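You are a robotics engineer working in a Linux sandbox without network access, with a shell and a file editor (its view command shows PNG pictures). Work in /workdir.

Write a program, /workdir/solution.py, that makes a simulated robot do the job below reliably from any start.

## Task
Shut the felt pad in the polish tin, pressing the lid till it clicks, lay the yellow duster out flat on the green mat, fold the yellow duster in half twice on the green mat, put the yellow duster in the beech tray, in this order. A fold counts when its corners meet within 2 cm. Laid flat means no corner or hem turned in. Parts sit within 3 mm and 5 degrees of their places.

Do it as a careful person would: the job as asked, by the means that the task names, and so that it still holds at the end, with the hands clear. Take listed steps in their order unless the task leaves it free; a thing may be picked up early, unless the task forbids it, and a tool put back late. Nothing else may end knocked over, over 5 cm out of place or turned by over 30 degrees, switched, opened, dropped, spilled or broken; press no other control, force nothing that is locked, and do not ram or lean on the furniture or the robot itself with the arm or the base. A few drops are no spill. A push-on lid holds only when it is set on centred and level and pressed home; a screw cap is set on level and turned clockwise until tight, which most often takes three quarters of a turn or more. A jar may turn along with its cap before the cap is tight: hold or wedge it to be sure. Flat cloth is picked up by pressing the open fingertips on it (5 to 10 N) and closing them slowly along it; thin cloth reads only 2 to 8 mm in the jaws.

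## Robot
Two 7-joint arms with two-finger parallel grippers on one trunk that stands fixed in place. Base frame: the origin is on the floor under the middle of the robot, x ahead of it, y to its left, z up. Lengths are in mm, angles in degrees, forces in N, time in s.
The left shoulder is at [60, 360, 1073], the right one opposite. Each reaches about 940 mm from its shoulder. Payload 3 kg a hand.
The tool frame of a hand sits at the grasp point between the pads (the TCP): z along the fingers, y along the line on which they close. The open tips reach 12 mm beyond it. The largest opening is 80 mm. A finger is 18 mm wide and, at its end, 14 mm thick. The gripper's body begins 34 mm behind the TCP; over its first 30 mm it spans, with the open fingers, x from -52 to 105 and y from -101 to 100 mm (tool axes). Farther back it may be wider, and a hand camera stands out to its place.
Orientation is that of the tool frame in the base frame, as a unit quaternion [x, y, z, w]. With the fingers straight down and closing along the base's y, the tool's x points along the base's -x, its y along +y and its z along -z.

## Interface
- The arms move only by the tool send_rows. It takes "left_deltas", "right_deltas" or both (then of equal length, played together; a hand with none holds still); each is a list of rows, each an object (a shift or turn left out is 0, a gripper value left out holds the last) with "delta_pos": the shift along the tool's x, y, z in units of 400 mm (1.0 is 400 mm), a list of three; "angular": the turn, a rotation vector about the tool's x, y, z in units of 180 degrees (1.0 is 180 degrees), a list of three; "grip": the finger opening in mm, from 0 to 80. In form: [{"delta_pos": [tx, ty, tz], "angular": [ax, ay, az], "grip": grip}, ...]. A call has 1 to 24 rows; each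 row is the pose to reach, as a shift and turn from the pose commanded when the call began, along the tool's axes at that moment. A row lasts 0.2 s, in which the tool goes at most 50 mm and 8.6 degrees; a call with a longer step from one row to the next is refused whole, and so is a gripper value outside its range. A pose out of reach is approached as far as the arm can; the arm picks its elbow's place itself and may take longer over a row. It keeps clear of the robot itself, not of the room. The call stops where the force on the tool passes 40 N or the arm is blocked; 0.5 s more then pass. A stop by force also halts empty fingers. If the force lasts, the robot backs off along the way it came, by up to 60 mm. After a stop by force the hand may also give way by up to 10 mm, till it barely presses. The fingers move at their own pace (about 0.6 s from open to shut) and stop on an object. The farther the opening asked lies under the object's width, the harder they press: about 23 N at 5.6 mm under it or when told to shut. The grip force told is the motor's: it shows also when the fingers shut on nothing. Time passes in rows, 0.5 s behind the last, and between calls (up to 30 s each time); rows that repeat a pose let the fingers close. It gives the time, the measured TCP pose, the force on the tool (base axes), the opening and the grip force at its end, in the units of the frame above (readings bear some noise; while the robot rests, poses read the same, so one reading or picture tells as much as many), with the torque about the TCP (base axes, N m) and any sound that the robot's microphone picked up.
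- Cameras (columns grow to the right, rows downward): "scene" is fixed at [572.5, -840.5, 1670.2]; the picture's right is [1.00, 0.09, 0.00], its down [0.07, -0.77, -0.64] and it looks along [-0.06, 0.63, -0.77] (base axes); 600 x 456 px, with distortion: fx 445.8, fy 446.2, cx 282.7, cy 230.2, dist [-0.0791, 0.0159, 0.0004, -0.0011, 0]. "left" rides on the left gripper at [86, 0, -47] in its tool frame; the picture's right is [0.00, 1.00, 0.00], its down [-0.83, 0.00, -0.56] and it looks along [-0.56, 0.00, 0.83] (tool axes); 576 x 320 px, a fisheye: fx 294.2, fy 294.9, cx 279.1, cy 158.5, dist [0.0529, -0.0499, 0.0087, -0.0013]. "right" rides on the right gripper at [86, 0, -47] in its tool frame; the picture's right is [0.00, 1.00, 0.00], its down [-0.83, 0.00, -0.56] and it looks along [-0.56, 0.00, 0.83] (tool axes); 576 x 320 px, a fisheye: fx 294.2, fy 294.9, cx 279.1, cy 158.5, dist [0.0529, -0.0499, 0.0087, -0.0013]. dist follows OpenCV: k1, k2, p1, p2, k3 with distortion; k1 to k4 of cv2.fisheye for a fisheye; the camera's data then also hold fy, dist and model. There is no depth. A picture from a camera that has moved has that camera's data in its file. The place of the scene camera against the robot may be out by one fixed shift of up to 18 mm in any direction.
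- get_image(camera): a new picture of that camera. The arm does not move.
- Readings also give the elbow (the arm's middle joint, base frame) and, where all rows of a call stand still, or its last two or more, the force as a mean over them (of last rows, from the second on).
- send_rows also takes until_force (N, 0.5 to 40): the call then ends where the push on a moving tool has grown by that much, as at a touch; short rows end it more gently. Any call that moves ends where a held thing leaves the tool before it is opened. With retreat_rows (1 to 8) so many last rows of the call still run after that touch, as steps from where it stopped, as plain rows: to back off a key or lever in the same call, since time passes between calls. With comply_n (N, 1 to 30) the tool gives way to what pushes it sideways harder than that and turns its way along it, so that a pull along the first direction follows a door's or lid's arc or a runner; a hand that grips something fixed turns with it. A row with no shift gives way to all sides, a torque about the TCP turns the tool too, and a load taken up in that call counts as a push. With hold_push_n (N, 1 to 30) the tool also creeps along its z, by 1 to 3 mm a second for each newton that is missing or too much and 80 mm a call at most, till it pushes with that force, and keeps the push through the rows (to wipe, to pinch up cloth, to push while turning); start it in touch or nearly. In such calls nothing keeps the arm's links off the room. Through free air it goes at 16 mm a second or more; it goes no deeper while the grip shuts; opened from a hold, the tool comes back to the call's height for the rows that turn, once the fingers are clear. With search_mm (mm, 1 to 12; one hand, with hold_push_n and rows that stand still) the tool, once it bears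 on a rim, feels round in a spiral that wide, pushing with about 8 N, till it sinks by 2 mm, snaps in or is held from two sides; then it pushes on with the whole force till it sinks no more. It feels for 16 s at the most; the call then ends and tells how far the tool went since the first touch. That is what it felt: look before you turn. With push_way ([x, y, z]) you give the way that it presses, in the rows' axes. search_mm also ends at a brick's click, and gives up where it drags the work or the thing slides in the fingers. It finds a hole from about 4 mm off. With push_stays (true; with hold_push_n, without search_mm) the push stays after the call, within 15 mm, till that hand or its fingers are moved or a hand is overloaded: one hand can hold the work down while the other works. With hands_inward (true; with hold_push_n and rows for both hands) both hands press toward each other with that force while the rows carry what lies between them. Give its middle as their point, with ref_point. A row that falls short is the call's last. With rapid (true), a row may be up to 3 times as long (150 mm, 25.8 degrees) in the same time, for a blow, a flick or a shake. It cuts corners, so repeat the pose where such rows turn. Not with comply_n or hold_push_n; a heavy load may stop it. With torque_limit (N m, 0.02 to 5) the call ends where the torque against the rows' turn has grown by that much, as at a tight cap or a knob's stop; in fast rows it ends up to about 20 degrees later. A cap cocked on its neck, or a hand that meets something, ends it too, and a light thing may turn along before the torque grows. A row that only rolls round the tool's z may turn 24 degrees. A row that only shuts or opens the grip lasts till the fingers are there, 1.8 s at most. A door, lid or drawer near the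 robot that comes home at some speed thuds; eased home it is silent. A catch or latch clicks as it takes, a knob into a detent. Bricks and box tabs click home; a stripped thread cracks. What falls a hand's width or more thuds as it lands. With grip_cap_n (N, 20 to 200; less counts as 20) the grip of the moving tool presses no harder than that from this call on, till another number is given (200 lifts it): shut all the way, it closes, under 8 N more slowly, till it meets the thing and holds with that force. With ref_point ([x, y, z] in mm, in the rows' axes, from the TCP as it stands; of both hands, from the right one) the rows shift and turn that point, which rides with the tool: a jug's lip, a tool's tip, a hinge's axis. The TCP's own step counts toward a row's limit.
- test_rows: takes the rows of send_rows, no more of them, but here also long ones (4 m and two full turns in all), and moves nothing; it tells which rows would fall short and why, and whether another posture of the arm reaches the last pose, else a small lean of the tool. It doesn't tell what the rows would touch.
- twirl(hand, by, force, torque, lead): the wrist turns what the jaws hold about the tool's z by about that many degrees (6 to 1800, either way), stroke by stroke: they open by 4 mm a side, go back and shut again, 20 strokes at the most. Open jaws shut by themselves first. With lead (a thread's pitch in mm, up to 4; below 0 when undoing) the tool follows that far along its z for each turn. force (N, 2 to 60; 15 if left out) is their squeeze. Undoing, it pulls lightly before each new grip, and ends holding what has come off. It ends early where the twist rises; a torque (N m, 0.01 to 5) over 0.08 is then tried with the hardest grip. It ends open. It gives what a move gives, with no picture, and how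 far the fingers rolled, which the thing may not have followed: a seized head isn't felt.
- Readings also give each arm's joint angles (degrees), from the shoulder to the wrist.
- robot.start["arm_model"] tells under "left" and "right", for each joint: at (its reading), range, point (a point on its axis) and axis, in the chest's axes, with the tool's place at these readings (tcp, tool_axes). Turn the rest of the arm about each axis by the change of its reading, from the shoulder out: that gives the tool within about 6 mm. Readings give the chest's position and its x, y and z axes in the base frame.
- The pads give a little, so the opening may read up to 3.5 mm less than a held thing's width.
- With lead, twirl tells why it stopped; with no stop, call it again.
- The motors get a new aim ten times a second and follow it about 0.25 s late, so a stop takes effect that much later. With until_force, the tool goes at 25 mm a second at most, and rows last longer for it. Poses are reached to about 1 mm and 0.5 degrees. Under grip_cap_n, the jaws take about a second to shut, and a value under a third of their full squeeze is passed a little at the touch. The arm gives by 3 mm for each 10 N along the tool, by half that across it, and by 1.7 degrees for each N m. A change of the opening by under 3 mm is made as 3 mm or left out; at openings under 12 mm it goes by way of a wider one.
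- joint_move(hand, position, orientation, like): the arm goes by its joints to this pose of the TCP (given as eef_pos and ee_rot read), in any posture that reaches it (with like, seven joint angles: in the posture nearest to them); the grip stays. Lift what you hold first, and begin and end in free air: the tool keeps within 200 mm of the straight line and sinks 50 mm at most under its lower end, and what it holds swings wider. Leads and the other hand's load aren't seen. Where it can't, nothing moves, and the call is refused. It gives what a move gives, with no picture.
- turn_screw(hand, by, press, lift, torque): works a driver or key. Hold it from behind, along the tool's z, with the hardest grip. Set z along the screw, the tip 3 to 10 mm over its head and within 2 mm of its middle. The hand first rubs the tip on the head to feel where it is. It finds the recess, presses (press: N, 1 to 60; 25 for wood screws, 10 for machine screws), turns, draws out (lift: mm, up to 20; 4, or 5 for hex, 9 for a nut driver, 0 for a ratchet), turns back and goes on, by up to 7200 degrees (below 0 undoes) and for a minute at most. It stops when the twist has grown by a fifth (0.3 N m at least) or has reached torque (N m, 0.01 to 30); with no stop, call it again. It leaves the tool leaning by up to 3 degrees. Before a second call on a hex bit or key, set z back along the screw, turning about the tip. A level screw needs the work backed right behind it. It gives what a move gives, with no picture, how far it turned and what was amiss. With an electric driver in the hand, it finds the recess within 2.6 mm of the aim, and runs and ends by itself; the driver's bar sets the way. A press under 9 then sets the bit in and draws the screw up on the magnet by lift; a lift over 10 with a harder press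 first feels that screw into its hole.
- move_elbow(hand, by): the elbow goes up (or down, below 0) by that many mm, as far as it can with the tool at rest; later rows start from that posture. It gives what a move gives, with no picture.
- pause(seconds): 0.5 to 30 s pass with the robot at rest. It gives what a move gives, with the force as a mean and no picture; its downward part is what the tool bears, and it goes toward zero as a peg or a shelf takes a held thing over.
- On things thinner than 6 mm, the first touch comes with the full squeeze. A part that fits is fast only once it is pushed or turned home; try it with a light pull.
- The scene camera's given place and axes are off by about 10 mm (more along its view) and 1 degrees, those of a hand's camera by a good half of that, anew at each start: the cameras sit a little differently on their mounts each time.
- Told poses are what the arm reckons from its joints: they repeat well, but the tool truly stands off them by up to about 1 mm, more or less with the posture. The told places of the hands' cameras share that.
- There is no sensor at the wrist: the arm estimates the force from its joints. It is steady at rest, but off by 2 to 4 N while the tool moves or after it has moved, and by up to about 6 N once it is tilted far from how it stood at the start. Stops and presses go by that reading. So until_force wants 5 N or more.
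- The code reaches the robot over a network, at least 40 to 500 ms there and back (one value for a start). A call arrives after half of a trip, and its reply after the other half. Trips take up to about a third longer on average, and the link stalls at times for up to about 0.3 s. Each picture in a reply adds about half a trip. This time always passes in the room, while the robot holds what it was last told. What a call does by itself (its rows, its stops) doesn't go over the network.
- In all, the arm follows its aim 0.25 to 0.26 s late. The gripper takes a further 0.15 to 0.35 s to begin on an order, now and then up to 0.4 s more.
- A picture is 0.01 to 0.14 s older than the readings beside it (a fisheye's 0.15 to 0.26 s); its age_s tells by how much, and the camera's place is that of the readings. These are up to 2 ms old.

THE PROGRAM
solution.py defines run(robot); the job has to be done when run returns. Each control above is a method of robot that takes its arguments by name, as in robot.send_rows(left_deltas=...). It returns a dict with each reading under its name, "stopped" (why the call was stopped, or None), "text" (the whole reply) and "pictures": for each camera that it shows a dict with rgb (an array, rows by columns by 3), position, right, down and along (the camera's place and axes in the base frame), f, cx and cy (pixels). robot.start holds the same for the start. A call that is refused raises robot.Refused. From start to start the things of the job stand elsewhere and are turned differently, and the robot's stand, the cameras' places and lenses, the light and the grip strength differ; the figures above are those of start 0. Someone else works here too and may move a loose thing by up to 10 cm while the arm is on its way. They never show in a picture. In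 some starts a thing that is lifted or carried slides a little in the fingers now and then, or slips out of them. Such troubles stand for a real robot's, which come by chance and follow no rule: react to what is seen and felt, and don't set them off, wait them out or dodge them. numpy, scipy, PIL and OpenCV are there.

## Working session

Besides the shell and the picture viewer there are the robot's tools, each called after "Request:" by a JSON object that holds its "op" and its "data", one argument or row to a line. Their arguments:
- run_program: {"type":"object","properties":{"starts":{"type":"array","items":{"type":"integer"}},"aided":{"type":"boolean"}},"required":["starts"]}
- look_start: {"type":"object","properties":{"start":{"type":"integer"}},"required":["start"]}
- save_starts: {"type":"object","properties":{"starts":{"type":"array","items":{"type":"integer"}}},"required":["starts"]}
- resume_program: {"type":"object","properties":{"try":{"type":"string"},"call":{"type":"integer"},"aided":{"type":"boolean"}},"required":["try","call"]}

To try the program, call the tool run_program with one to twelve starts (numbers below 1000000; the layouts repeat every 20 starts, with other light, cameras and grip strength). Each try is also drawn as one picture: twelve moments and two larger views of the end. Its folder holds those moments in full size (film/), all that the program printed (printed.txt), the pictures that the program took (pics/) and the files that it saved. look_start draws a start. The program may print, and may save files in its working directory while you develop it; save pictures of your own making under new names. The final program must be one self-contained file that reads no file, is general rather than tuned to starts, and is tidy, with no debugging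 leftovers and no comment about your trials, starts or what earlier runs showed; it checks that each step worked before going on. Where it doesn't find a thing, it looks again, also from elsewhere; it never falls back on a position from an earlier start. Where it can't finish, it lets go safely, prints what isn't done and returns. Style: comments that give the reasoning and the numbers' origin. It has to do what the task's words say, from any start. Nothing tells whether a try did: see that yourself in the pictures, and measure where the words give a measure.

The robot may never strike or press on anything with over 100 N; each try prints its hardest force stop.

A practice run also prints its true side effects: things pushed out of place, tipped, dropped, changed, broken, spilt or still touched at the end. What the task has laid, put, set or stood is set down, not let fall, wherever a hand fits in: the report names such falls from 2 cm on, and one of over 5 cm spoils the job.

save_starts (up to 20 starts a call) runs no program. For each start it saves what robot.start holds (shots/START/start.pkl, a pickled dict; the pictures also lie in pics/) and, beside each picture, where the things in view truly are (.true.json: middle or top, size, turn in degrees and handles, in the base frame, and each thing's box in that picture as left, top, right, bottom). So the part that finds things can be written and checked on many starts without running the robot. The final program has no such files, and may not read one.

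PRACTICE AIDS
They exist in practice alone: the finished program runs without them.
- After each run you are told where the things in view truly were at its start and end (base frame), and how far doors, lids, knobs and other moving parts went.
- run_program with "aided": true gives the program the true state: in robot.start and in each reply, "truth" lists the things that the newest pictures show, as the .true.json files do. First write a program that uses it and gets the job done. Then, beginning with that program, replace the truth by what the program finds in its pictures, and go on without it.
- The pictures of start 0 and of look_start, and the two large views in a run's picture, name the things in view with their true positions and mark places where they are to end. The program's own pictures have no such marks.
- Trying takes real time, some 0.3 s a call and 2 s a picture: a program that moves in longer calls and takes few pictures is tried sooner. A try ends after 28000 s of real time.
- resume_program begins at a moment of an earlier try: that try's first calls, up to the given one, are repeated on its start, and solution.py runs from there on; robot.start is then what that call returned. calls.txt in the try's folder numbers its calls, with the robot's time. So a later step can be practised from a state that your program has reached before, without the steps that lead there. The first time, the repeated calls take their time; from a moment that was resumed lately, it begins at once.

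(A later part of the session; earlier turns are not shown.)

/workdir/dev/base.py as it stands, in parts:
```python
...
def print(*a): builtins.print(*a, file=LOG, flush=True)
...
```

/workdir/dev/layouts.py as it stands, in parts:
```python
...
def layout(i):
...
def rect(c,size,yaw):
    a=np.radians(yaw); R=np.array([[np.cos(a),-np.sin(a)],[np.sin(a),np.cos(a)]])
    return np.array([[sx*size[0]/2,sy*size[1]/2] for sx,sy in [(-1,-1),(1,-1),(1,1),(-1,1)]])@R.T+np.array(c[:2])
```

```bash
cd /workdir; ls; ls dev runs; cat dev/base.py; cat dev/e6.py; cat dev/mont.py; cat dev/layouts.py
```

```text
__pycache__
dev
pics
runs
shots
solution.py
start0
viz
dev:
base.py
e1.py
e2.py
e3.py
e4.py
e5.py
e6.py
layouts.py
mk.sh
mont.py

runs:
002_start0
003_start6
004_start13
004_start16
004_start6
004_start9
005_start0
005_start10
005_start11
005_start16
005_start18
005_start5
005_start7
005_start8
007_start0
007_start10
007_start11
007_start20
007_start27
007_start30
007_start31
007_start40
007_start51
007_start60
007_start7
007_start71
008_start0
008_start10
008_start11
008_start20
008_start27
008_start31
008_start40
008_start47
008_start51
008_start60
008_start7
008_start71
import numpy as np, cv2, pickle, time
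from scipy.spatial.transform import Rotation as Rot, Slerp

T0 = time.time()
import builtins
LOG = open('log.txt', 'w')
say = builtins.print
def print(*a): builtins.print(*a, file=LOG, flush=True)
def tool(yaw=0.0, pitch=0.0, roll=0.0):
    """yaw about base z; pitch>0 swings the fingers toward the camera side (camera looks more down)."""
    return (Rot.from_euler('z', yaw, degrees=True) * Rot.from_quat([0, 1, 0, 0])
            * Rot.from_euler('y', pitch, degrees=True) * Rot.from_euler('x', roll, degrees=True))

class Bot:
    def __init__(s, robot):
        s.r = robot; s.last = robot.start; s.n = 0
        s.cmd = {h: s.pose(h) for h in ('left', 'right')}
    def pose(s, h):
        return np.array(s.last[h + '_eef_pos'], float), Rot.from_quat(s.last[h + '_ee_rot'])
    def sync(s, h): s.cmd[h] = s.pose(h)
    def send(s, paths, **kw):
        args = {}
        for h, path in paths.items():
            p0, R0 = s.cmd[h]; rows = []
            for p, R, g in path:
                row = {'delta_pos': (R0.inv().apply(p - p0) / 400).tolist(), 'angular': ((R0.inv() * R).as_rotvec() / np.pi).tolist()}
                if g is not None: row['grip'] = float(g)
                rows.append(row)
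            args[h + '_deltas'] = rows
        s.last = s.r.send_rows(**args, **kw)
        for h, path in paths.items():
            if s.last['stopped'] or 'hold_push_n' in kw or 'comply_n' in kw: s.sync(h)
            else: s.cmd[h] = (np.array(path[-1][0], float), path[-1][1])
        return s.last
    def go(s, step=40, turn=8, verbose=False, opts=None, **goals):
        """goals: hand=[(pos, rot, grip), ...] waypoints, same count for both hands."""
        goals = {h: (g if isinstance(g, list) else [g]) for h, g in goals.items()}
        paths = {h: [] for h in goals}; cur = dict(s.cmd)
        for k in range(len(next(iter(goals.values())))):
            n = 1; W = {}
            for h, g in goals.items():
                p, R, gr = (tuple(g[k]) + (None, None))[:3]
                p = cur[h][0] if p is None else np.array(p, float); R = cur[h][1] if R is None else R
                W[h] = p, R, gr
                n = max(n, int(np.ceil(np.linalg.norm(p - cur[h][0]) / step)), int(np.ceil(np.degrees((cur[h][1].inv() * R).magnitude()) / turn)))
            for h, (p, R, gr) in W.items():
                p0, R0 = cur[h]; rv = (R0.inv() * R).as_rotvec()
                paths[h] += [(p0 + (p - p0) * i / n, R0 * Rot.from_rotvec(rv * i / n), gr) for i in range(1, n + 1)]
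                cur[h] = p, R
        N = len(next(iter(paths.values())))
        for i in range(0, N, 24):
            r = s.send({h: p[i:i + 24] for h, p in paths.items()}, **(opts or {}))
            if verbose: print(r['text'])
            if r['stopped']:
                
                if 'as was asked' not in r['stopped']: print('STOPPED', r['stopped'])
                break
        for h in goals:
            e = np.linalg.norm(s.pose(h)[0] - s.cmd[h][0])
            if e > 3: print('  off', h, round(e, 1), s.pose(h)[0], s.cmd[h][0].round(1))
            if 2 < e < 10 and not r['stopped']: s.cmd[h] = (s.pose(h)[0], s.cmd[h][1])
        return r
    def pic(s, cam, name=None):
        r = s.r.get_image(camera=cam)
        p = r['pictures'][cam]
        if name: pickle.dump((p, r.get('truth')), open(name + '.pkl', 'wb'))
        s.truth = r.get('truth')
        return p
    def show(s, h, tag=''):
        l = s.last
        print(f"{tag} t={l['time']} {h} pos={l[h+'_eef_pos']} F={l[h+'_contact_force']} open={l[h+'_opening']} gf={l[h+'_grasp_force']} real={time.time()-T0:.0f}")
def thing(truth, name, key=None):
    ts = truth['things'] if isinstance(truth, dict) else truth
    for t in ts:
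        if t['name'] == name and (key is None or key in t): return t

KEYS = {(407.2, 54.4): 3, (479.9, 248.9): 8, (489.6, 248.4): 5, (622.2, 267.8): 17, (535.7, 118.9): 27, (665.7, 112.1): 71, (610.1, 100.5): 9, (510.2, 176.7): 2, (541.6, 144.7): 11, (552.6, 112.9): 13, (408.6, 41.0): 6, (657.9, 112.9): 14, (483.3, 252.6): 19, (542.0, 141.5): 60, (552.1, 95.8): 30, (601.2, 195.8): 51, (547.3, 166.6): 7, (559.3, 118.4): 0, (519.0, 111.4): 31, (482.4, 49.7): 20, (574.7, 160.7): 10, (577.1, 166.3): 18, (600.4, 117.9): 15, (619.0, 205.5): 47, (521.3, 119.2): 12, (555.3, 149.4): 16, (587.8, 118.2): 50, (567.5, 30.0): 4, (479.2, 76.5): 40, (590.5, 111.4): 38, (510.1, 131.3): 1, (488.1, 208.5): 28}
def start_no(robot): return KEYS.get(tuple(robot.start['left_eef_pos'][:2]))
Z = np.array([0, 0, 1.0])
def touch(b, h, xy, zs, R, W, above=22):
    up = -R.apply([0, 0, 1])
    p = np.array([xy[0], xy[1], zs]) + up * 12
    b.go(**{h: (p + Z * above, R, W)})
    b.go(step=5, opts=dict(until_force=5), **{h: (p - Z * 30, R, W)}); b.show(h, 'touch')
def shut(b, h, W, push=7, n=4):
    p, R = b.cmd[h]
    rows = [(p, R, W)] * 2 + [(p, R, w) for w in np.linspace(W, 14, n + 1)[1:]] + [(p, R, 0)] * 2
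    r = b.send({h: rows}, hold_push_n=push); b.show(h, 'pinch')
def pinch(b, h, xy, zs, R, W=36, push=7, n=4):
    touch(b, h, xy, zs, R, W); shut(b, h, W, push, n)
def slide(b, h, d, push=5, step=16, R1=None):
    p, R = b.cmd[h]; n = int(np.ceil(np.linalg.norm(d) / step))
    rv = np.zeros(3) if R1 is None else (R.inv() * R1).as_rotvec()
    rows = [(p, R, None)] + [(p + np.array(d) * i / n, R * Rot.from_rotvec(rv * i / n), None) for i in range(1, n + 1)]
    b.send({h: rows}, hold_push_n=push); b.show(h, 'slide')
def dus(b):
    d = thing(b.truth, 'yellow duster')
    if d: print('   duster', np.int_(d['centre']).tolist(), np.int_(d['own_corners']).tolist(), 'open', d['lies_open'], 'top', d['top_z'])
    return d
def over(b, h, c, yaw=0, z=1060):
    R = tool(yaw, 30)
    off = Rot.from_euler('z', yaw, degrees=True).apply([25, 0, 0])
    b.go(**{h: ([c[0] + off[0], c[1] + off[1], z], R, 80)})
    b.pic(h); return dus(b)

def unit(a):
    a = np.array([a[0], a[1], 0.0]); return a / np.linalg.norm(a)
def ang(a): return np.degrees(np.arctan2(a[1], a[0]))
def show2(b, hs, tag):
    for h in hs: b.show(h, tag)

def pinchN(b, spots, W, push=7, zs=743, inward=0):
    """spots: hand -> (xy, R)"""
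    P = {h: np.array([q[0], q[1], zs]) - R.apply([0, 0, 12]) for h, (q, R) in spots.items()}
    b.go(**{h: [(P[h] + Z * 60, spots[h][1], W), (P[h] + Z * 10,)] for h in P})
    b.go(step=4, opts=dict(until_force=5), **{h: (P[h] - Z * 20,) for h in P}); show2(b, P, 'touch')
    b.send({h: [(b.cmd[h][0], spots[h][1], w) for w in [W, W, 0]] for h in P}, hold_push_n=push); show2(b, P, 'pinch')
    for h in P: b.cmd[h] = (b.cmd[h][0] - Z * 2, spots[h][1])
    b.send({h: [(b.cmd[h][0] + Z * 2, spots[h][1], 0)] * 2 for h in P}); show2(b, P, 'shut')
def bring(b, T, dx=-80):
    d = thing(T, 'yellow duster'); c = np.array(d['centre']); oc = np.array(d['own_corners'])
    mat = np.array(thing(T, 'green mat')['top']); bd = thing(T, 'polished walnut board')
    q = np.array(d['corners']); q = q[np.argsort(q[:, 0])]; u = unit(q[2:].mean(0) - q[:2].mean(0)); v = np.array([u[1], -u[0], 0])
    R = tool(ang(u) - 90)
    tr = thing(T, 'beech tray', 'top')['top']
    goal = mat.copy(); goal[1] = (max(tr[1] + 125, mat[1] - 200) + min(bd['centre'][1] - 95, mat[1] + 200)) / 2
    b.go(right=([450, -520, 1050], tool(0)), left=([c[0], c[1], 900], R))
    touch(b, 'left', c, 775, R, 80)
    slide(b, 'left', [0, bd['centre'][1] - 85 - 25 - b.cmd['left'][0][1], 0], step=30)
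    p = b.cmd['left'][0]
    b.go(step=5, opts=dict(until_force=5), left=(p - Z * 30, R)); b.show('left', 'touch')
    dd = goal + [dx, 0, 0] - b.cmd['left'][0]; dd[2] = 0
    p, R0 = b.cmd['left']
    turn = -90 - ang(oc[3] - oc[0])
    rows = [(p + dd * i / 7, R0, None) for i in range(8)] + [(p + dd, Rot.from_euler('z', turn * i / 9, degrees=True) * R0, None) for i in range(1, 10)]
    b.send({'left': rows}, hold_push_n=5)
    b.go(left=(b.cmd['left'][0] + Z * 40,))
    return goal
def frame(oc):
    e = unit(oc[3] - oc[0]); n = np.array([-e[1], e[0], 0]); return e, n
def seq(*ws): return {h: [w[h] for w in ws] for h in ws[0]}
def brief(tag, d):
    say(tag, np.int_(d['own_corners']).tolist(), d['lies_open'], d['top_z'])
def run(robot):
    b = Bot(robot); no = start_no(robot); T = robot.start['truth']; H = ('left', 'right')
    op, A, dyaw, tilt = {0: ('a', 45, 0, 0), 20: ('b', 45, 45, 0), 40: ('c', 30, 0, 20), 60: ('d', 45, 0, 20),
                   11: ('a', 30, 0, 0), 31: ('b', 45, 45, 20), 51: ('c', 45, 90, 0), 71: ('d', 60, 30, 0),
                   7: ('a', 45, 90, 0), 27: ('b', 30, 60, 0), 47: ('c', 60, 0, 0), 10: ('d', 45, 45, 0)}[no]
    say('variant', op, A, dyaw, tilt)
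    goal = bring(b, T)
    d = over(b, 'left', goal, -90); oc = np.array(d['own_corners'])
    e, n = frame(oc); o = oc[0] * [1, 1, 0]
    s, t, dy, W = {'a': (112, 47, 0, 38), 'b': (112, 32, -90, 38), 'c': (180, -8, -90, 44), 'd': (170, -8, 0, 38)}[op]
    R = tool(ang(n) + dy); q = o + s * e + t * n
    pinchN(b, {'left': (q, R)}, W, zs=746)
    path = [(70, 80), (110, 140), (190, 120), (255, 8)] if op in 'ab' else [(15, 70), (90, 115), (165, 85), (205, 12)]
    b.go(step=30, left=[(o + s * e + t * n + Z * (755 + z), R, 0) for t, z in path]); b.show('left', 'opened')
    b.go(left=[(None, None, 44), (b.cmd['left'][0] + Z * 50,)])
    d = over(b, 'left', goal, -90); oc = np.array(d['own_corners']); brief('opened', d)
    if np.linalg.norm(oc[3] - oc[0]) < 280: return
    W = 38; a = np.radians(A)
    du, dv = 26 * np.cos(a) + 3 + 3 * np.sin(a), 26 * np.sin(a) + 3 + 5 * np.cos(a)
    half = 150 - du - W / 2 * np.cos(a)
    def grab(oc):
        e, n = frame(oc)
        sp = {'left': (oc[0] + du * e + dv * n, tool(ang(n) - A)), 'right': (oc[3] - du * e + dv * n, tool(ang(n) + A))}
        b.go(**{h: ([q[0], q[1], 950], R) for h, (q, R) in sp.items()})
        pinchN(b, sp, W)
    grab(oc)
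    def at(x, z, g=0, w=0): return {h: ([x, goal[1] + sg * (half + w), z], tool(-sg * A), g) for h, sg in (('left', 1), ('right', -1))}
    x0 = (oc[0][0] + oc[3][0]) / 2
    b.go(step=30, **seq(at(x0 + 60, 900), at(goal[0] + 130, 1075))); show2(b, H, 'lifted')
    b.pic('left'); dus(b)
    b.go(step=25, **seq(at(goal[0] + 110, 1020), at(goal[0] + 40, 940), at(goal[0] - 100, 800), at(goal[0] - 150, 756)))
    b.go(**seq(at(goal[0] - 150, 756, W + 4, 12), at(goal[0] - 150, 756, W + 4, 12), at(goal[0] - 150, 800, W + 4, 15)))
    b.go(right=([450, -420, 1000], tool(0)), left=([goal[0], goal[1] + 150, 950],))
    d = over(b, 'left', goal, -90); oc = np.array(d['own_corners']); brief('laid', d)
    if d['lies_open'] < 0.9: return
    grab(oc); e, n = frame(oc)
    o = (oc[0] + oc[3]) / 2; o[2] = 0
    def fp(s, z, k, g=0, w=0): return {h: (o + s * n - sg * (half + w) * e + Z * (752 + z), Rot.from_rotvec(-e * np.radians(tilt * k)) * tool(ang(n) - sg * (A + dyaw * k)), g) for h, sg in (('left', 1), ('right', -1))}
    b.go(step=25, **seq(fp(dv + 10, 45, 0), fp(80, 95, .1), fp(150, 115, .4), fp(220, 85, .8), fp(265, 25, 1))); show2(b, H, 'over')
    b.pic('left'); brief('held', dus(b))
    b.go(step=15, **seq(fp(265, 25, 1, W + 10), fp(265, 25, 1, W + 10), fp(280, 75, 1, W + 10, 15)))
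    b.go(right=([450, -420, 1000], tool(0)), left=([goal[0], goal[1] + 150, 950], tool(-90)))
    d = over(b, 'left', goal, -90); brief('fold1', d)
import cv2,numpy as np,glob,sys
allf=[]
sel=sys.argv[2] if len(sys.argv)>2 else ':'
cols=int(sys.argv[3]) if len(sys.argv)>3 else 3
sc=float(sys.argv[4]) if len(sys.argv)>4 else 1
for r in sys.argv[1].split(','):
    d=sorted(glob.glob(f'/workdir/runs/{r}*'))[0]
    fs=[f for f in sorted(glob.glob(d+'/pics/*.png')) if '/000_' not in f]
    if ':' in sel: fs=eval(f'fs[{sel}]')
    else: fs=[f for f in fs if int(f.split('/')[-1][:3]) in eval(f'[{sel}]')]
    allf+=fs
ims=[]
for f in allf:
    i=cv2.imread(f)
    if i.shape[0]!=320:
        s=320/i.shape[0]; j=cv2.resize(i,None,fx=s,fy=s,interpolation=cv2.INTER_AREA); i=np.zeros((320,576,3),np.uint8); i[:j.shape[0],:j.shape[1]]=j[:320,:576]
    i=np.clip(i*1.25,0,255).astype(np.uint8)
    i=cv2.resize(i,None,fx=sc,fy=sc,interpolation=cv2.INTER_CUBIC if sc>1 else cv2.INTER_AREA)
    cv2.putText(i,f.split('/')[-3]+' '+f.split('/')[-1][:-4],(5,15),0,.45,(255,255,255),1); ims.append(i)
while len(ims)%cols: ims.append(ims[0]*0)
cv2.imwrite('/workdir/viz/a.png',np.vstack([np.hstack(ims[i:i+cols]) for i in range(0,len(ims),cols)]))
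print(len(allf),'pics')
import json,numpy as np
def layout(i):
    T={}
    for c in ['scene','left','right']:
        for t in json.load(open(f'/workdir/shots/{i}/pics/000_{c}.true.json'))['things']:
            n=t['name']
            if n=='beech tray' and 'top' in t: n='traytop'
            if 'ash' in n: n+=str(t['centre'][0])
            T.setdefault(n,t)
    return T
def rect(c,size,yaw):
    a=np.radians(yaw); R=np.array([[np.cos(a),-np.sin(a)],[np.sin(a),np.cos(a)]])
    return np.array([[sx*size[0]/2,sy*size[1]/2] for sx,sy in [(-1,-1),(1,-1),(1,1),(-1,1)]])@R.T+np.array(c[:2])
```

```bash
cd /workdir; for s in 51 31 47 40; do echo == $s; cat runs/008_start$s/log.txt | cut -c1-170; done; python dev/mont.py "008_start51,008_start31,008_start27" : 3 0.8
```

```text
== 51
touch t=7.3 left pos=[521.6, 235.5, 776.1] F=[-0.2, 0.1, 1.8] open=80.0 gf=0.0 real=20
slide t=9.3 left pos=[520.3, 112.7, 772.4] F=[-1.0, 1.2, -1.3] open=80.0 gf=0.1 real=39
touch t=11.3 left pos=[521.8, 112.9, 756.7] F=[-1.0, 0.3, 0.4] open=80.0 gf=0.0 real=53
  off left 4.6 [455.5 -60.6 791.2] [456.  -61.7 795.6]
   duster [473, -62, 744] [[433, 68, 741], [500, 107, 741], [511, -196, 753], [448, -233, 741]] open 0.39 top 758.0
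touch t=25.4 left pos=[433.2, -112.6, 756.0] F=[0.5, 1.8, -0.1] open=44.1 gf=0.0 real=134
pinch t=31.7 left pos=[433.4, -112.4, 755.5] F=[-0.5, 0.7, 7.4] open=3.4 gf=12.8 real=186
shut t=32.9 left pos=[433.3, -112.2, 755.7] F=[0.4, -0.3, 3.7] open=3.4 gf=13.5 real=198
opened t=36.2 left pos=[646.1, -101.0, 765.2] F=[-0.3, -0.1, -0.1] open=3.4 gf=13.4 real=223
  off left 3.4 [ 645.8 -100.6  813.9] [ 646.7 -101.6  817. ]
   duster [569, -75, 746] [[431, 46, 741], [490, 31, 742], [667, -183, 741], [517, -241, 741]] open 0.52 top 773.0
touch t=47.6 left pos=[460.2, 31.0, 754.3] F=[-0.7, 1.9, 1.0] open=35.7 gf=0.5 real=263
touch t=47.6 right pos=[533.6, -210.9, 754.5] F=[-0.9, -0.3, 1.9] open=37.8 gf=0.1 real=263
pinch t=53.9 left pos=[461.6, 28.3, 754.0] F=[-1.4, -1.7, 8.4] open=2.3 gf=36.8 real=307
pinch t=53.9 right pos=[534.2, -210.4, 754.1] F=[-1.3, 2.0, 6.7] open=2.1 gf=15.5 real=307
shut t=55.1 left pos=[461.5, 28.4, 754.1] F=[0.0, -2.9, 3.2] open=2.3 gf=36.9 real=316
shut t=55.1 right pos=[533.7, -210.3, 754.3] F=[-0.4, 3.0, 2.3] open=2.1 gf=15.6 real=316
  off left 4.3 [ 667.7   54.3 1071.4] [ 668.    52.1 1075. ]
lifted t=58.8 left pos=[667.7, 54.3, 1071.4] F=[-0.6, 1.2, -2.2] open=2.3 gf=36.6 real=342
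lifted t=58.8 right pos=[668.2, -174.3, 1073.4] F=[-2.2, -1.1, 0.0] open=2.1 gf=15.5 real=342
   duster [675, -61, 933] [[637, 64, 1063], [659, 77, 807], [638, -196, 785], [641, -188, 1074]] open 0.16 top 1074.0
   duster [508, -69, 743] [[355, 85, 751], [639, 61, 741], [616, -217, 741], [352, -210, 750]] open 0.95 top 758.0
touch t=77.4 left pos=[378.3, 61.4, 755.2] F=[-0.9, -0.4, -0.5] open=38.4 gf=0.2 real=414
touch t=77.4 right pos=[376.8, -187.7, 754.2] F=[-0.3, -1.4, 3.2] open=38.2 gf=0.2 real=414
pinch t=83.7 left pos=[379.2, 59.3, 754.0] F=[-3.0, -0.9, 13.3] open=2.7 gf=13.1 real=457
pinch t=83.7 right pos=[376.8, -186.6, 754.0] F=[-0.8, 4.1, 3.6] open=2.3 gf=14.2 real=457
shut t=85.0 left pos=[378.8, 59.2, 754.3] F=[-0.2, -3.9, 0.1] open=2.7 gf=12.5 real=466
shut t=85.0 right pos=[376.3, -186.8, 754.1] F=[-0.9, 3.1, 3.0] open=2.3 gf=13.6 real=466
over t=89.2 left pos=[619.1, 48.9, 775.6] F=[-1.2, -2.7, -0.6] open=2.7 gf=12.3 real=490
over t=89.2 right pos=[617.0, -178.0, 777.3] F=[-0.3, 0.3, 1.8] open=2.3 gf=13.9 real=490
   duster [584, -73, 749] [[629, 79, 771], [635, 61, 741], [643, -226, 741], [635, -201, 778]] open 0.44 top 778.0
   duster [586, -72, 746] [[621, 84, 755], [635, 61, 741], [643, -226, 741], [671, -189, 746]] open 0.45 top 772.0
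== 31
touch t=6.9 left pos=[521.3, 234.3, 775.9] F=[0.2, 0.3, 2.6] open=79.9 gf=0.1 real=19
slide t=8.7 left pos=[521.0, 114.4, 773.1] F=[-0.4, 0.8, 0.8] open=79.9 gf=0.1 real=36
touch t=10.4 left pos=[522.3, 113.7, 756.9] F=[-0.1, -0.5, 2.7] open=79.9 gf=0.0 real=50
   duster [474, -63, 744] [[434, 68, 741], [501, 107, 741], [510, -197, 752], [447, -233, 741]] open 0.39 top 758.0
touch t=22.9 left pos=[470.0, -42.8, 756.8] F=[-0.5, -0.7, 1.5] open=38.5 gf=0.0 real=131
pinch t=29.0 left pos=[469.8, -42.5, 756.0] F=[-0.5, -0.7, 6.7] open=2.2 gf=16.8 real=183
shut t=30.0 left pos=[469.7, -42.4, 756.1] F=[0.1, -0.6, 5.3] open=2.2 gf=15.8 real=192
opened t=33.5 left pos=[693.6, -33.2, 761.3] F=[-0.5, -0.3, 0.4] open=2.2 gf=15.6 real=221
   duster [581, -44, 747] [[431, 67, 741], [649, -27, 741], [626, -119, 741], [498, -219, 757]] open 0.63 top 770.0
touch t=43.5 left pos=[460.3, 49.5, 754.9] F=[0.2, 0.3, 1.1] open=37.8 gf=0.0 real=256
touch t=43.5 right pos=[517.0, -189.8, 754.2] F=[-1.2, 2.8, 2.7] open=37.9 gf=0.5 real=256
pinch t=49.5 left pos=[461.5, 47.9, 754.3] F=[1.1, -1.5, 6.3] open=2.7 gf=16.5 real=298
pinch t=49.5 right pos=[516.7, -188.4, 753.9] F=[-2.1, 4.5, 6.8] open=2.0 gf=38.8 real=298
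shut t=50.6 left pos=[460.7, 48.1, 754.5] F=[1.0, -1.9, 1.9] open=2.5 gf=16.4 real=306
shut t=50.6 right pos=[516.0, -188.2, 754.2] F=[-1.5, 4.8, 2.6] open=2.0 gf=38.7 real=306
lifted t=54.0 left pos=[665.7, 52.8, 1074.5] F=[0.0, 0.2, -1.5] open=2.5 gf=16.5 real=331
lifted t=54.0 right pos=[667.9, -176.4, 1074.6] F=[-0.6, 2.1, -0.3] open=2.0 gf=39.3 real=331
   duster [695, -77, 959] [[636, 65, 1066], [700, 56, 810], [656, -201, 843], [642, -196, 1080]] open 0.24 top 1094.0
   duster [510, -72, 745] [[361, 80, 753], [624, 77, 745], [604, -207, 741], [359, -219, 741]] open 0.84 top 778.0
== 47
touch t=6.8 left pos=[524.3, 239.5, 776.1] F=[-0.5, -1.8, 1.5] open=80.0 gf=0.1 real=19
slide t=8.5 left pos=[523.9, 122.6, 773.6] F=[0.5, -0.7, 0.3] open=80.0 gf=0.1 real=35
touch t=10.3 left pos=[524.6, 120.9, 757.0] F=[0.4, -1.7, 1.9] open=80.0 gf=0.0 real=50
   duster [473, -40, 744] [[440, 91, 741], [502, 129, 741], [506, -174, 752], [441, -209, 741]] open 0.38 top 759.0
touch t=22.9 left pos=[434.2, -87.4, 755.9] F=[0.3, -0.9, 1.2] open=43.9 gf=0.2 real=127
pinch t=29.1 left pos=[434.0, -87.8, 755.5] F=[1.1, -1.4, 7.0] open=2.4 gf=8.4 real=175
shut t=30.1 left pos=[433.7, -87.6, 755.8] F=[1.4, -1.8, 3.8] open=2.4 gf=9.0 real=186
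opened t=33.2 left pos=[645.5, -87.0, 766.9] F=[0.6, -0.8, -0.6] open=2.4 gf=8.6 real=213
   duster [549, -58, 747] [[437, 90, 741], [477, 27, 742], [672, -74, 741], [456, -212, 741]] open 0.56 top 779.0
STOPPED stopped in row 6 (right hand): the force on the tool passed its limit at 40 N (the readings are from after the stop); the commanded pose is now the measured one
touch t=43.6 left pos=[465.7, 72.5, 777.9] F=[1.6, -2.1, 2.0] open=37.8 gf=0.0 real=245
touch t=43.6 right pos=[483.5, -193.6, 778.5] F=[-0.2, 1.5, 2.2] open=38.2 gf=0.0 real=245
pinch t=45.5 left pos=[465.7, 72.0, 774.3] F=[1.7, -2.0, 1.8] open=0.0 gf=16.4 real=253
pinch t=45.5 right pos=[484.3, -193.1, 778.2] F=[2.1, 2.1, 5.0] open=0.0 gf=16.1 real=253
shut t=47.4 left pos=[465.5, 71.9, 776.3] F=[1.0, -2.3, 1.4] open=0.0 gf=16.5 real=258
shut t=47.4 right pos=[483.7, -192.2, 778.2] F=[-0.2, 1.3, 2.4] open=0.0 gf=15.7 real=258
lifted t=50.8 left pos=[669.4, 84.3, 1075.9] F=[0.4, -1.5, 1.1] open=0.0 gf=15.6 real=264
lifted t=50.8 right pos=[667.2, -158.0, 1074.6] F=[-0.7, 0.6, -0.2] open=0.0 gf=16.0 real=264
   duster [548, -58, 748] [[437, 90, 741], [477, 27, 742], [668, -74, 741], [453, -208, 741]] open 0.55 top 779.0
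   duster [548, -58, 748] [[437, 90, 741], [477, 27, 742], [668, -74, 741], [453, -208, 741]] open 0.55 top 779.0
== 40
touch t=7.1 left pos=[519.3, 265.8, 775.3] F=[0.3, 0.1, 3.6] open=79.9 gf=0.0 real=19
slide t=9.5 left pos=[519.3, 81.2, 773.2] F=[-1.5, -1.1, -2.1] open=79.9 gf=0.1 real=43
touch t=11.4 left pos=[519.2, 81.0, 756.2] F=[-0.3, 0.6, 2.3] open=79.9 gf=0.1 real=59
  off left 3.2 [457.7 -77.  792. ] [457.4 -77.8 795.1]
   duster [473, -81, 744] [[436, 49, 741], [498, 89, 741], [508, -213, 752], [448, -251, 741]] open 0.39 top 758.0
touch t=25.3 left pos=[435.1, -131.6, 755.2] F=[0.2, -2.6, 0.9] open=43.9 gf=0.0 real=139
pinch t=31.6 left pos=[435.5, -131.5, 754.8] F=[0.4, 0.2, 6.9] open=5.8 gf=4.3 real=191
shut t=33.3 left pos=[434.9, -131.3, 754.9] F=[-1.0, 0.2, 4.6] open=2.2 gf=25.2 real=207
opened t=36.5 left pos=[647.7, -122.6, 765.1] F=[-2.4, 0.3, 0.6] open=2.2 gf=24.6 real=230
   duster [544, -97, 747] [[433, 47, 741], [464, -18, 743], [659, -187, 741], [464, -253, 741]] open 0.53 top 778.0
touch t=47.8 left pos=[455.6, 21.8, 754.3] F=[0.1, 1.5, -0.5] open=37.7 gf=0.1 real=266
touch t=47.8 right pos=[481.1, -223.2, 754.0] F=[-1.3, 0.7, 1.5] open=37.9 gf=0.4 real=266
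pinch t=54.0 left pos=[457.1, 20.6, 753.8] F=[-1.1, -2.9, 7.0] open=4.8 gf=3.3 real=307
pinch t=54.0 right pos=[480.7, -223.6, 753.9] F=[-0.4, -0.3, 4.5] open=0.0 gf=1.2 real=307
shut t=55.7 left pos=[456.3, 21.6, 753.9] F=[-0.3, -1.1, 2.6] open=2.4 gf=24.1 real=319
shut t=55.7 right pos=[480.6, -223.5, 754.2] F=[0.0, -0.1, 0.3] open=0.0 gf=0.1 real=319
  off left 4.2 [ 666.1   33.  1073.6] [ 668.    29.5 1075. ]
lifted t=59.4 left pos=[666.1, 33.0, 1073.6] F=[-0.1, 0.5, 1.2] open=2.4 gf=25.0 real=348
lifted t=59.4 right pos=[667.1, -185.0, 1075.5] F=[-1.3, 0.3, -1.0] open=0.0 gf=0.1 real=348
   duster [690, 17, 902] [[645, 63, 1060], [669, -24, 872], [756, 30, 741], [617, -63, 824]] open 0.11 top 1072.0
   duster [550, 24, 752] [[375, 71, 752], [529, -36, 744], [706, 46, 751], [539, -31, 741]] open 0.29 top 783.0
14 pics
```

View /workdir/viz/a.png

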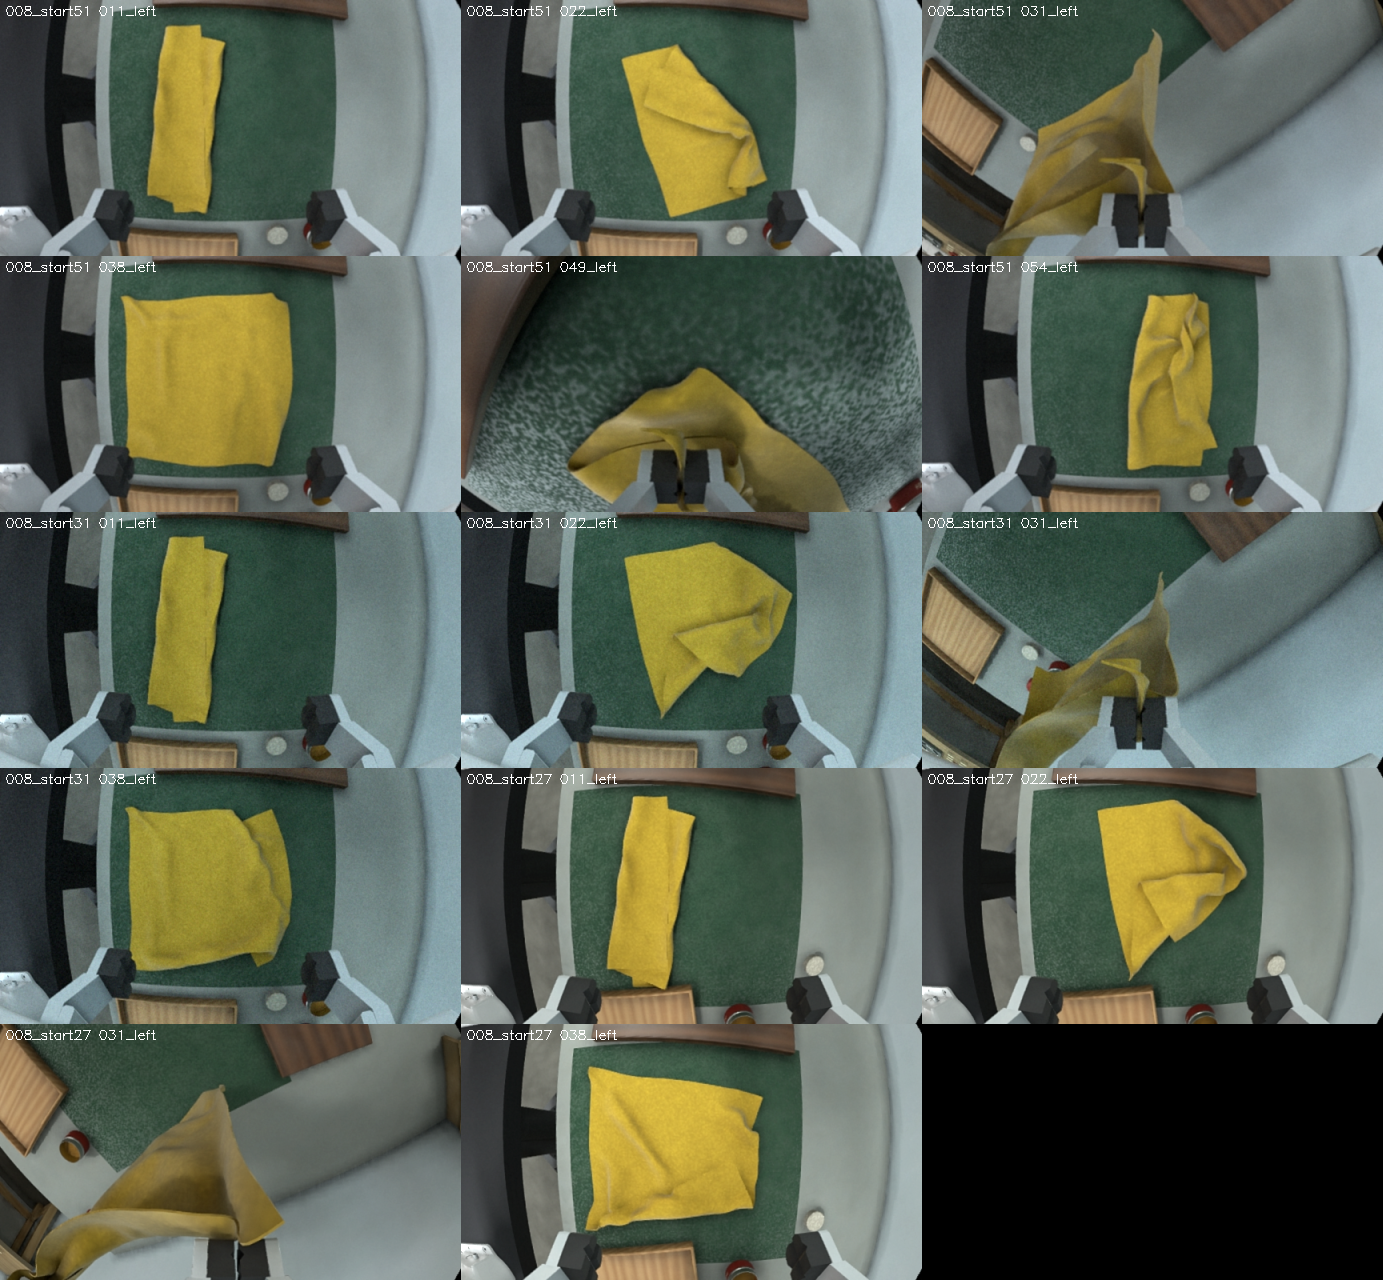

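```bash
cd /workdir; cat > dev/drawlay.py <<'E'
import sys; sys.path.insert(0,'/workdir/dev')
from layouts import *; import cv2
ims=[]
for i in range(20):
    T=layout(i); m=np.array(T['green mat']['top'][:2]); im=np.full((400,300,3),255,np.uint8)
    f=lambda p:(int(20+(p[0]-m[0]+240)*.36),int(200-(p[1]-m[1])*.36))
    def poly(P,c,fill=False):
        P=np.array([f(p) for p in P]); cv2.fillPoly(im,[P],c) if fill else cv2.polylines(im,[P],True,c,1)
    poly(rect(m,(420,400),0),(150,220,150),True)
    poly(rect(m+[125,0],(720,1000),0),(0,0,0))
    for n,t in T.items():
        if n=='traytop': poly(rect(t['top'],(236,236),t.get('turn',t.get('yaw',0))),(0,128,255))
        if 'walnut' in n: poly(rect(t['centre'],t['size'],t.get('turn',t.get('yaw',0))),(40,40,120))
        if 'duster' in n: poly(t['corners'],(0,200,200))
        for k,r,c in (('lid',29,(0,0,255)),('felt',20,(128,128,128)),('polish tin',28,(255,0,0))):
            if k in n:
                cv2.circle(im,f(t.get('centre',t.get('top'))),int(r*.36),c,1); break
    cv2.putText(im,f'{i} {m.astype(int)}',(110,15),0,.45,(0,0,0),1); ims.append(im)
cv2.imwrite('/workdir/viz/a.png',np.vstack([np.hstack(ims[i:i+5]) for i in range(0,20,5)]))
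for n,t in layout(4).items(): print(n,t)
E
python dev/drawlay.py | cut -c1-330
```

```text
polish tin {'name': 'polish tin', 'centre': [816.0, -485.0, 760.0], 'size': [56.0, 56.0, 41.0], 'yaw': -64.0, 'tilt': 0, 'foot_top_z': [740.0, 781.0], 'box': [145, 183, 167, 206]}
felt pad {'name': 'felt pad', 'centre': [892.0, -272.0, 749.0], 'size': [40.0, 40.0, 17.0], 'yaw': 143.0, 'tilt': 0, 'foot_top_z': [740.0, 757.0], 'box': [121, 242, 139, 257]}
red tin lid {'name': 'red tin lid', 'centre': [689.0, -585.0, 748.0], 'size': [59.0, 58.0, 16.0], 'yaw': 69.0, 'tilt': 0, 'foot_top_z': [740.0, 756.0], 'box': [188, 167, 208, 182]}
yellow duster {'name': 'yellow duster', 'centre': [569.0, 218.0, 755.0], 'corners': [[433.0, 274.0, 751.0], [411.0, 171.0, 741.0], [707.0, 164.0, 763.0], [724.0, 268.0, 756.0]], 'top_z': 776.0, 'own_corners': [[449.0, 163.0, 741.0], [399.0, 227.0, 741.0], [692.0, 274.0, 743.0], [737.0, 204.0, 753.0]], 'lies_open': 0.38, 'box': [
green mat {'name': 'green mat', 'top': [588.0, -100.0, 740.0], 'size': [400.0, 420.0], 'yaw': -90.0}
traytop {'name': 'beech tray', 'top': [566.0, -324.0, 746.0], 'size': [222.0, 222.0], 'yaw': -69.0}
polished walnut board {'name': 'polished walnut board', 'centre': [705.0, 117.0, 750.0], 'size': [170.0, 360.0, 20.0], 'yaw': -109.0, 'tilt': 0, 'foot_top_z': [740.0, 760.0], 'box': [127, 314, 320, 391]}
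raised ash panel613.0 {'name': 'raised ash panel', 'centre': [613.0, 385.0, 808.0], 'size': [106.0, 121.0, 14.0], 'yaw': -90.0, 'tilt': 90, 'foot_top_z': [748.0, 869.0], 'box': [296, 396, 317, 478]}
```

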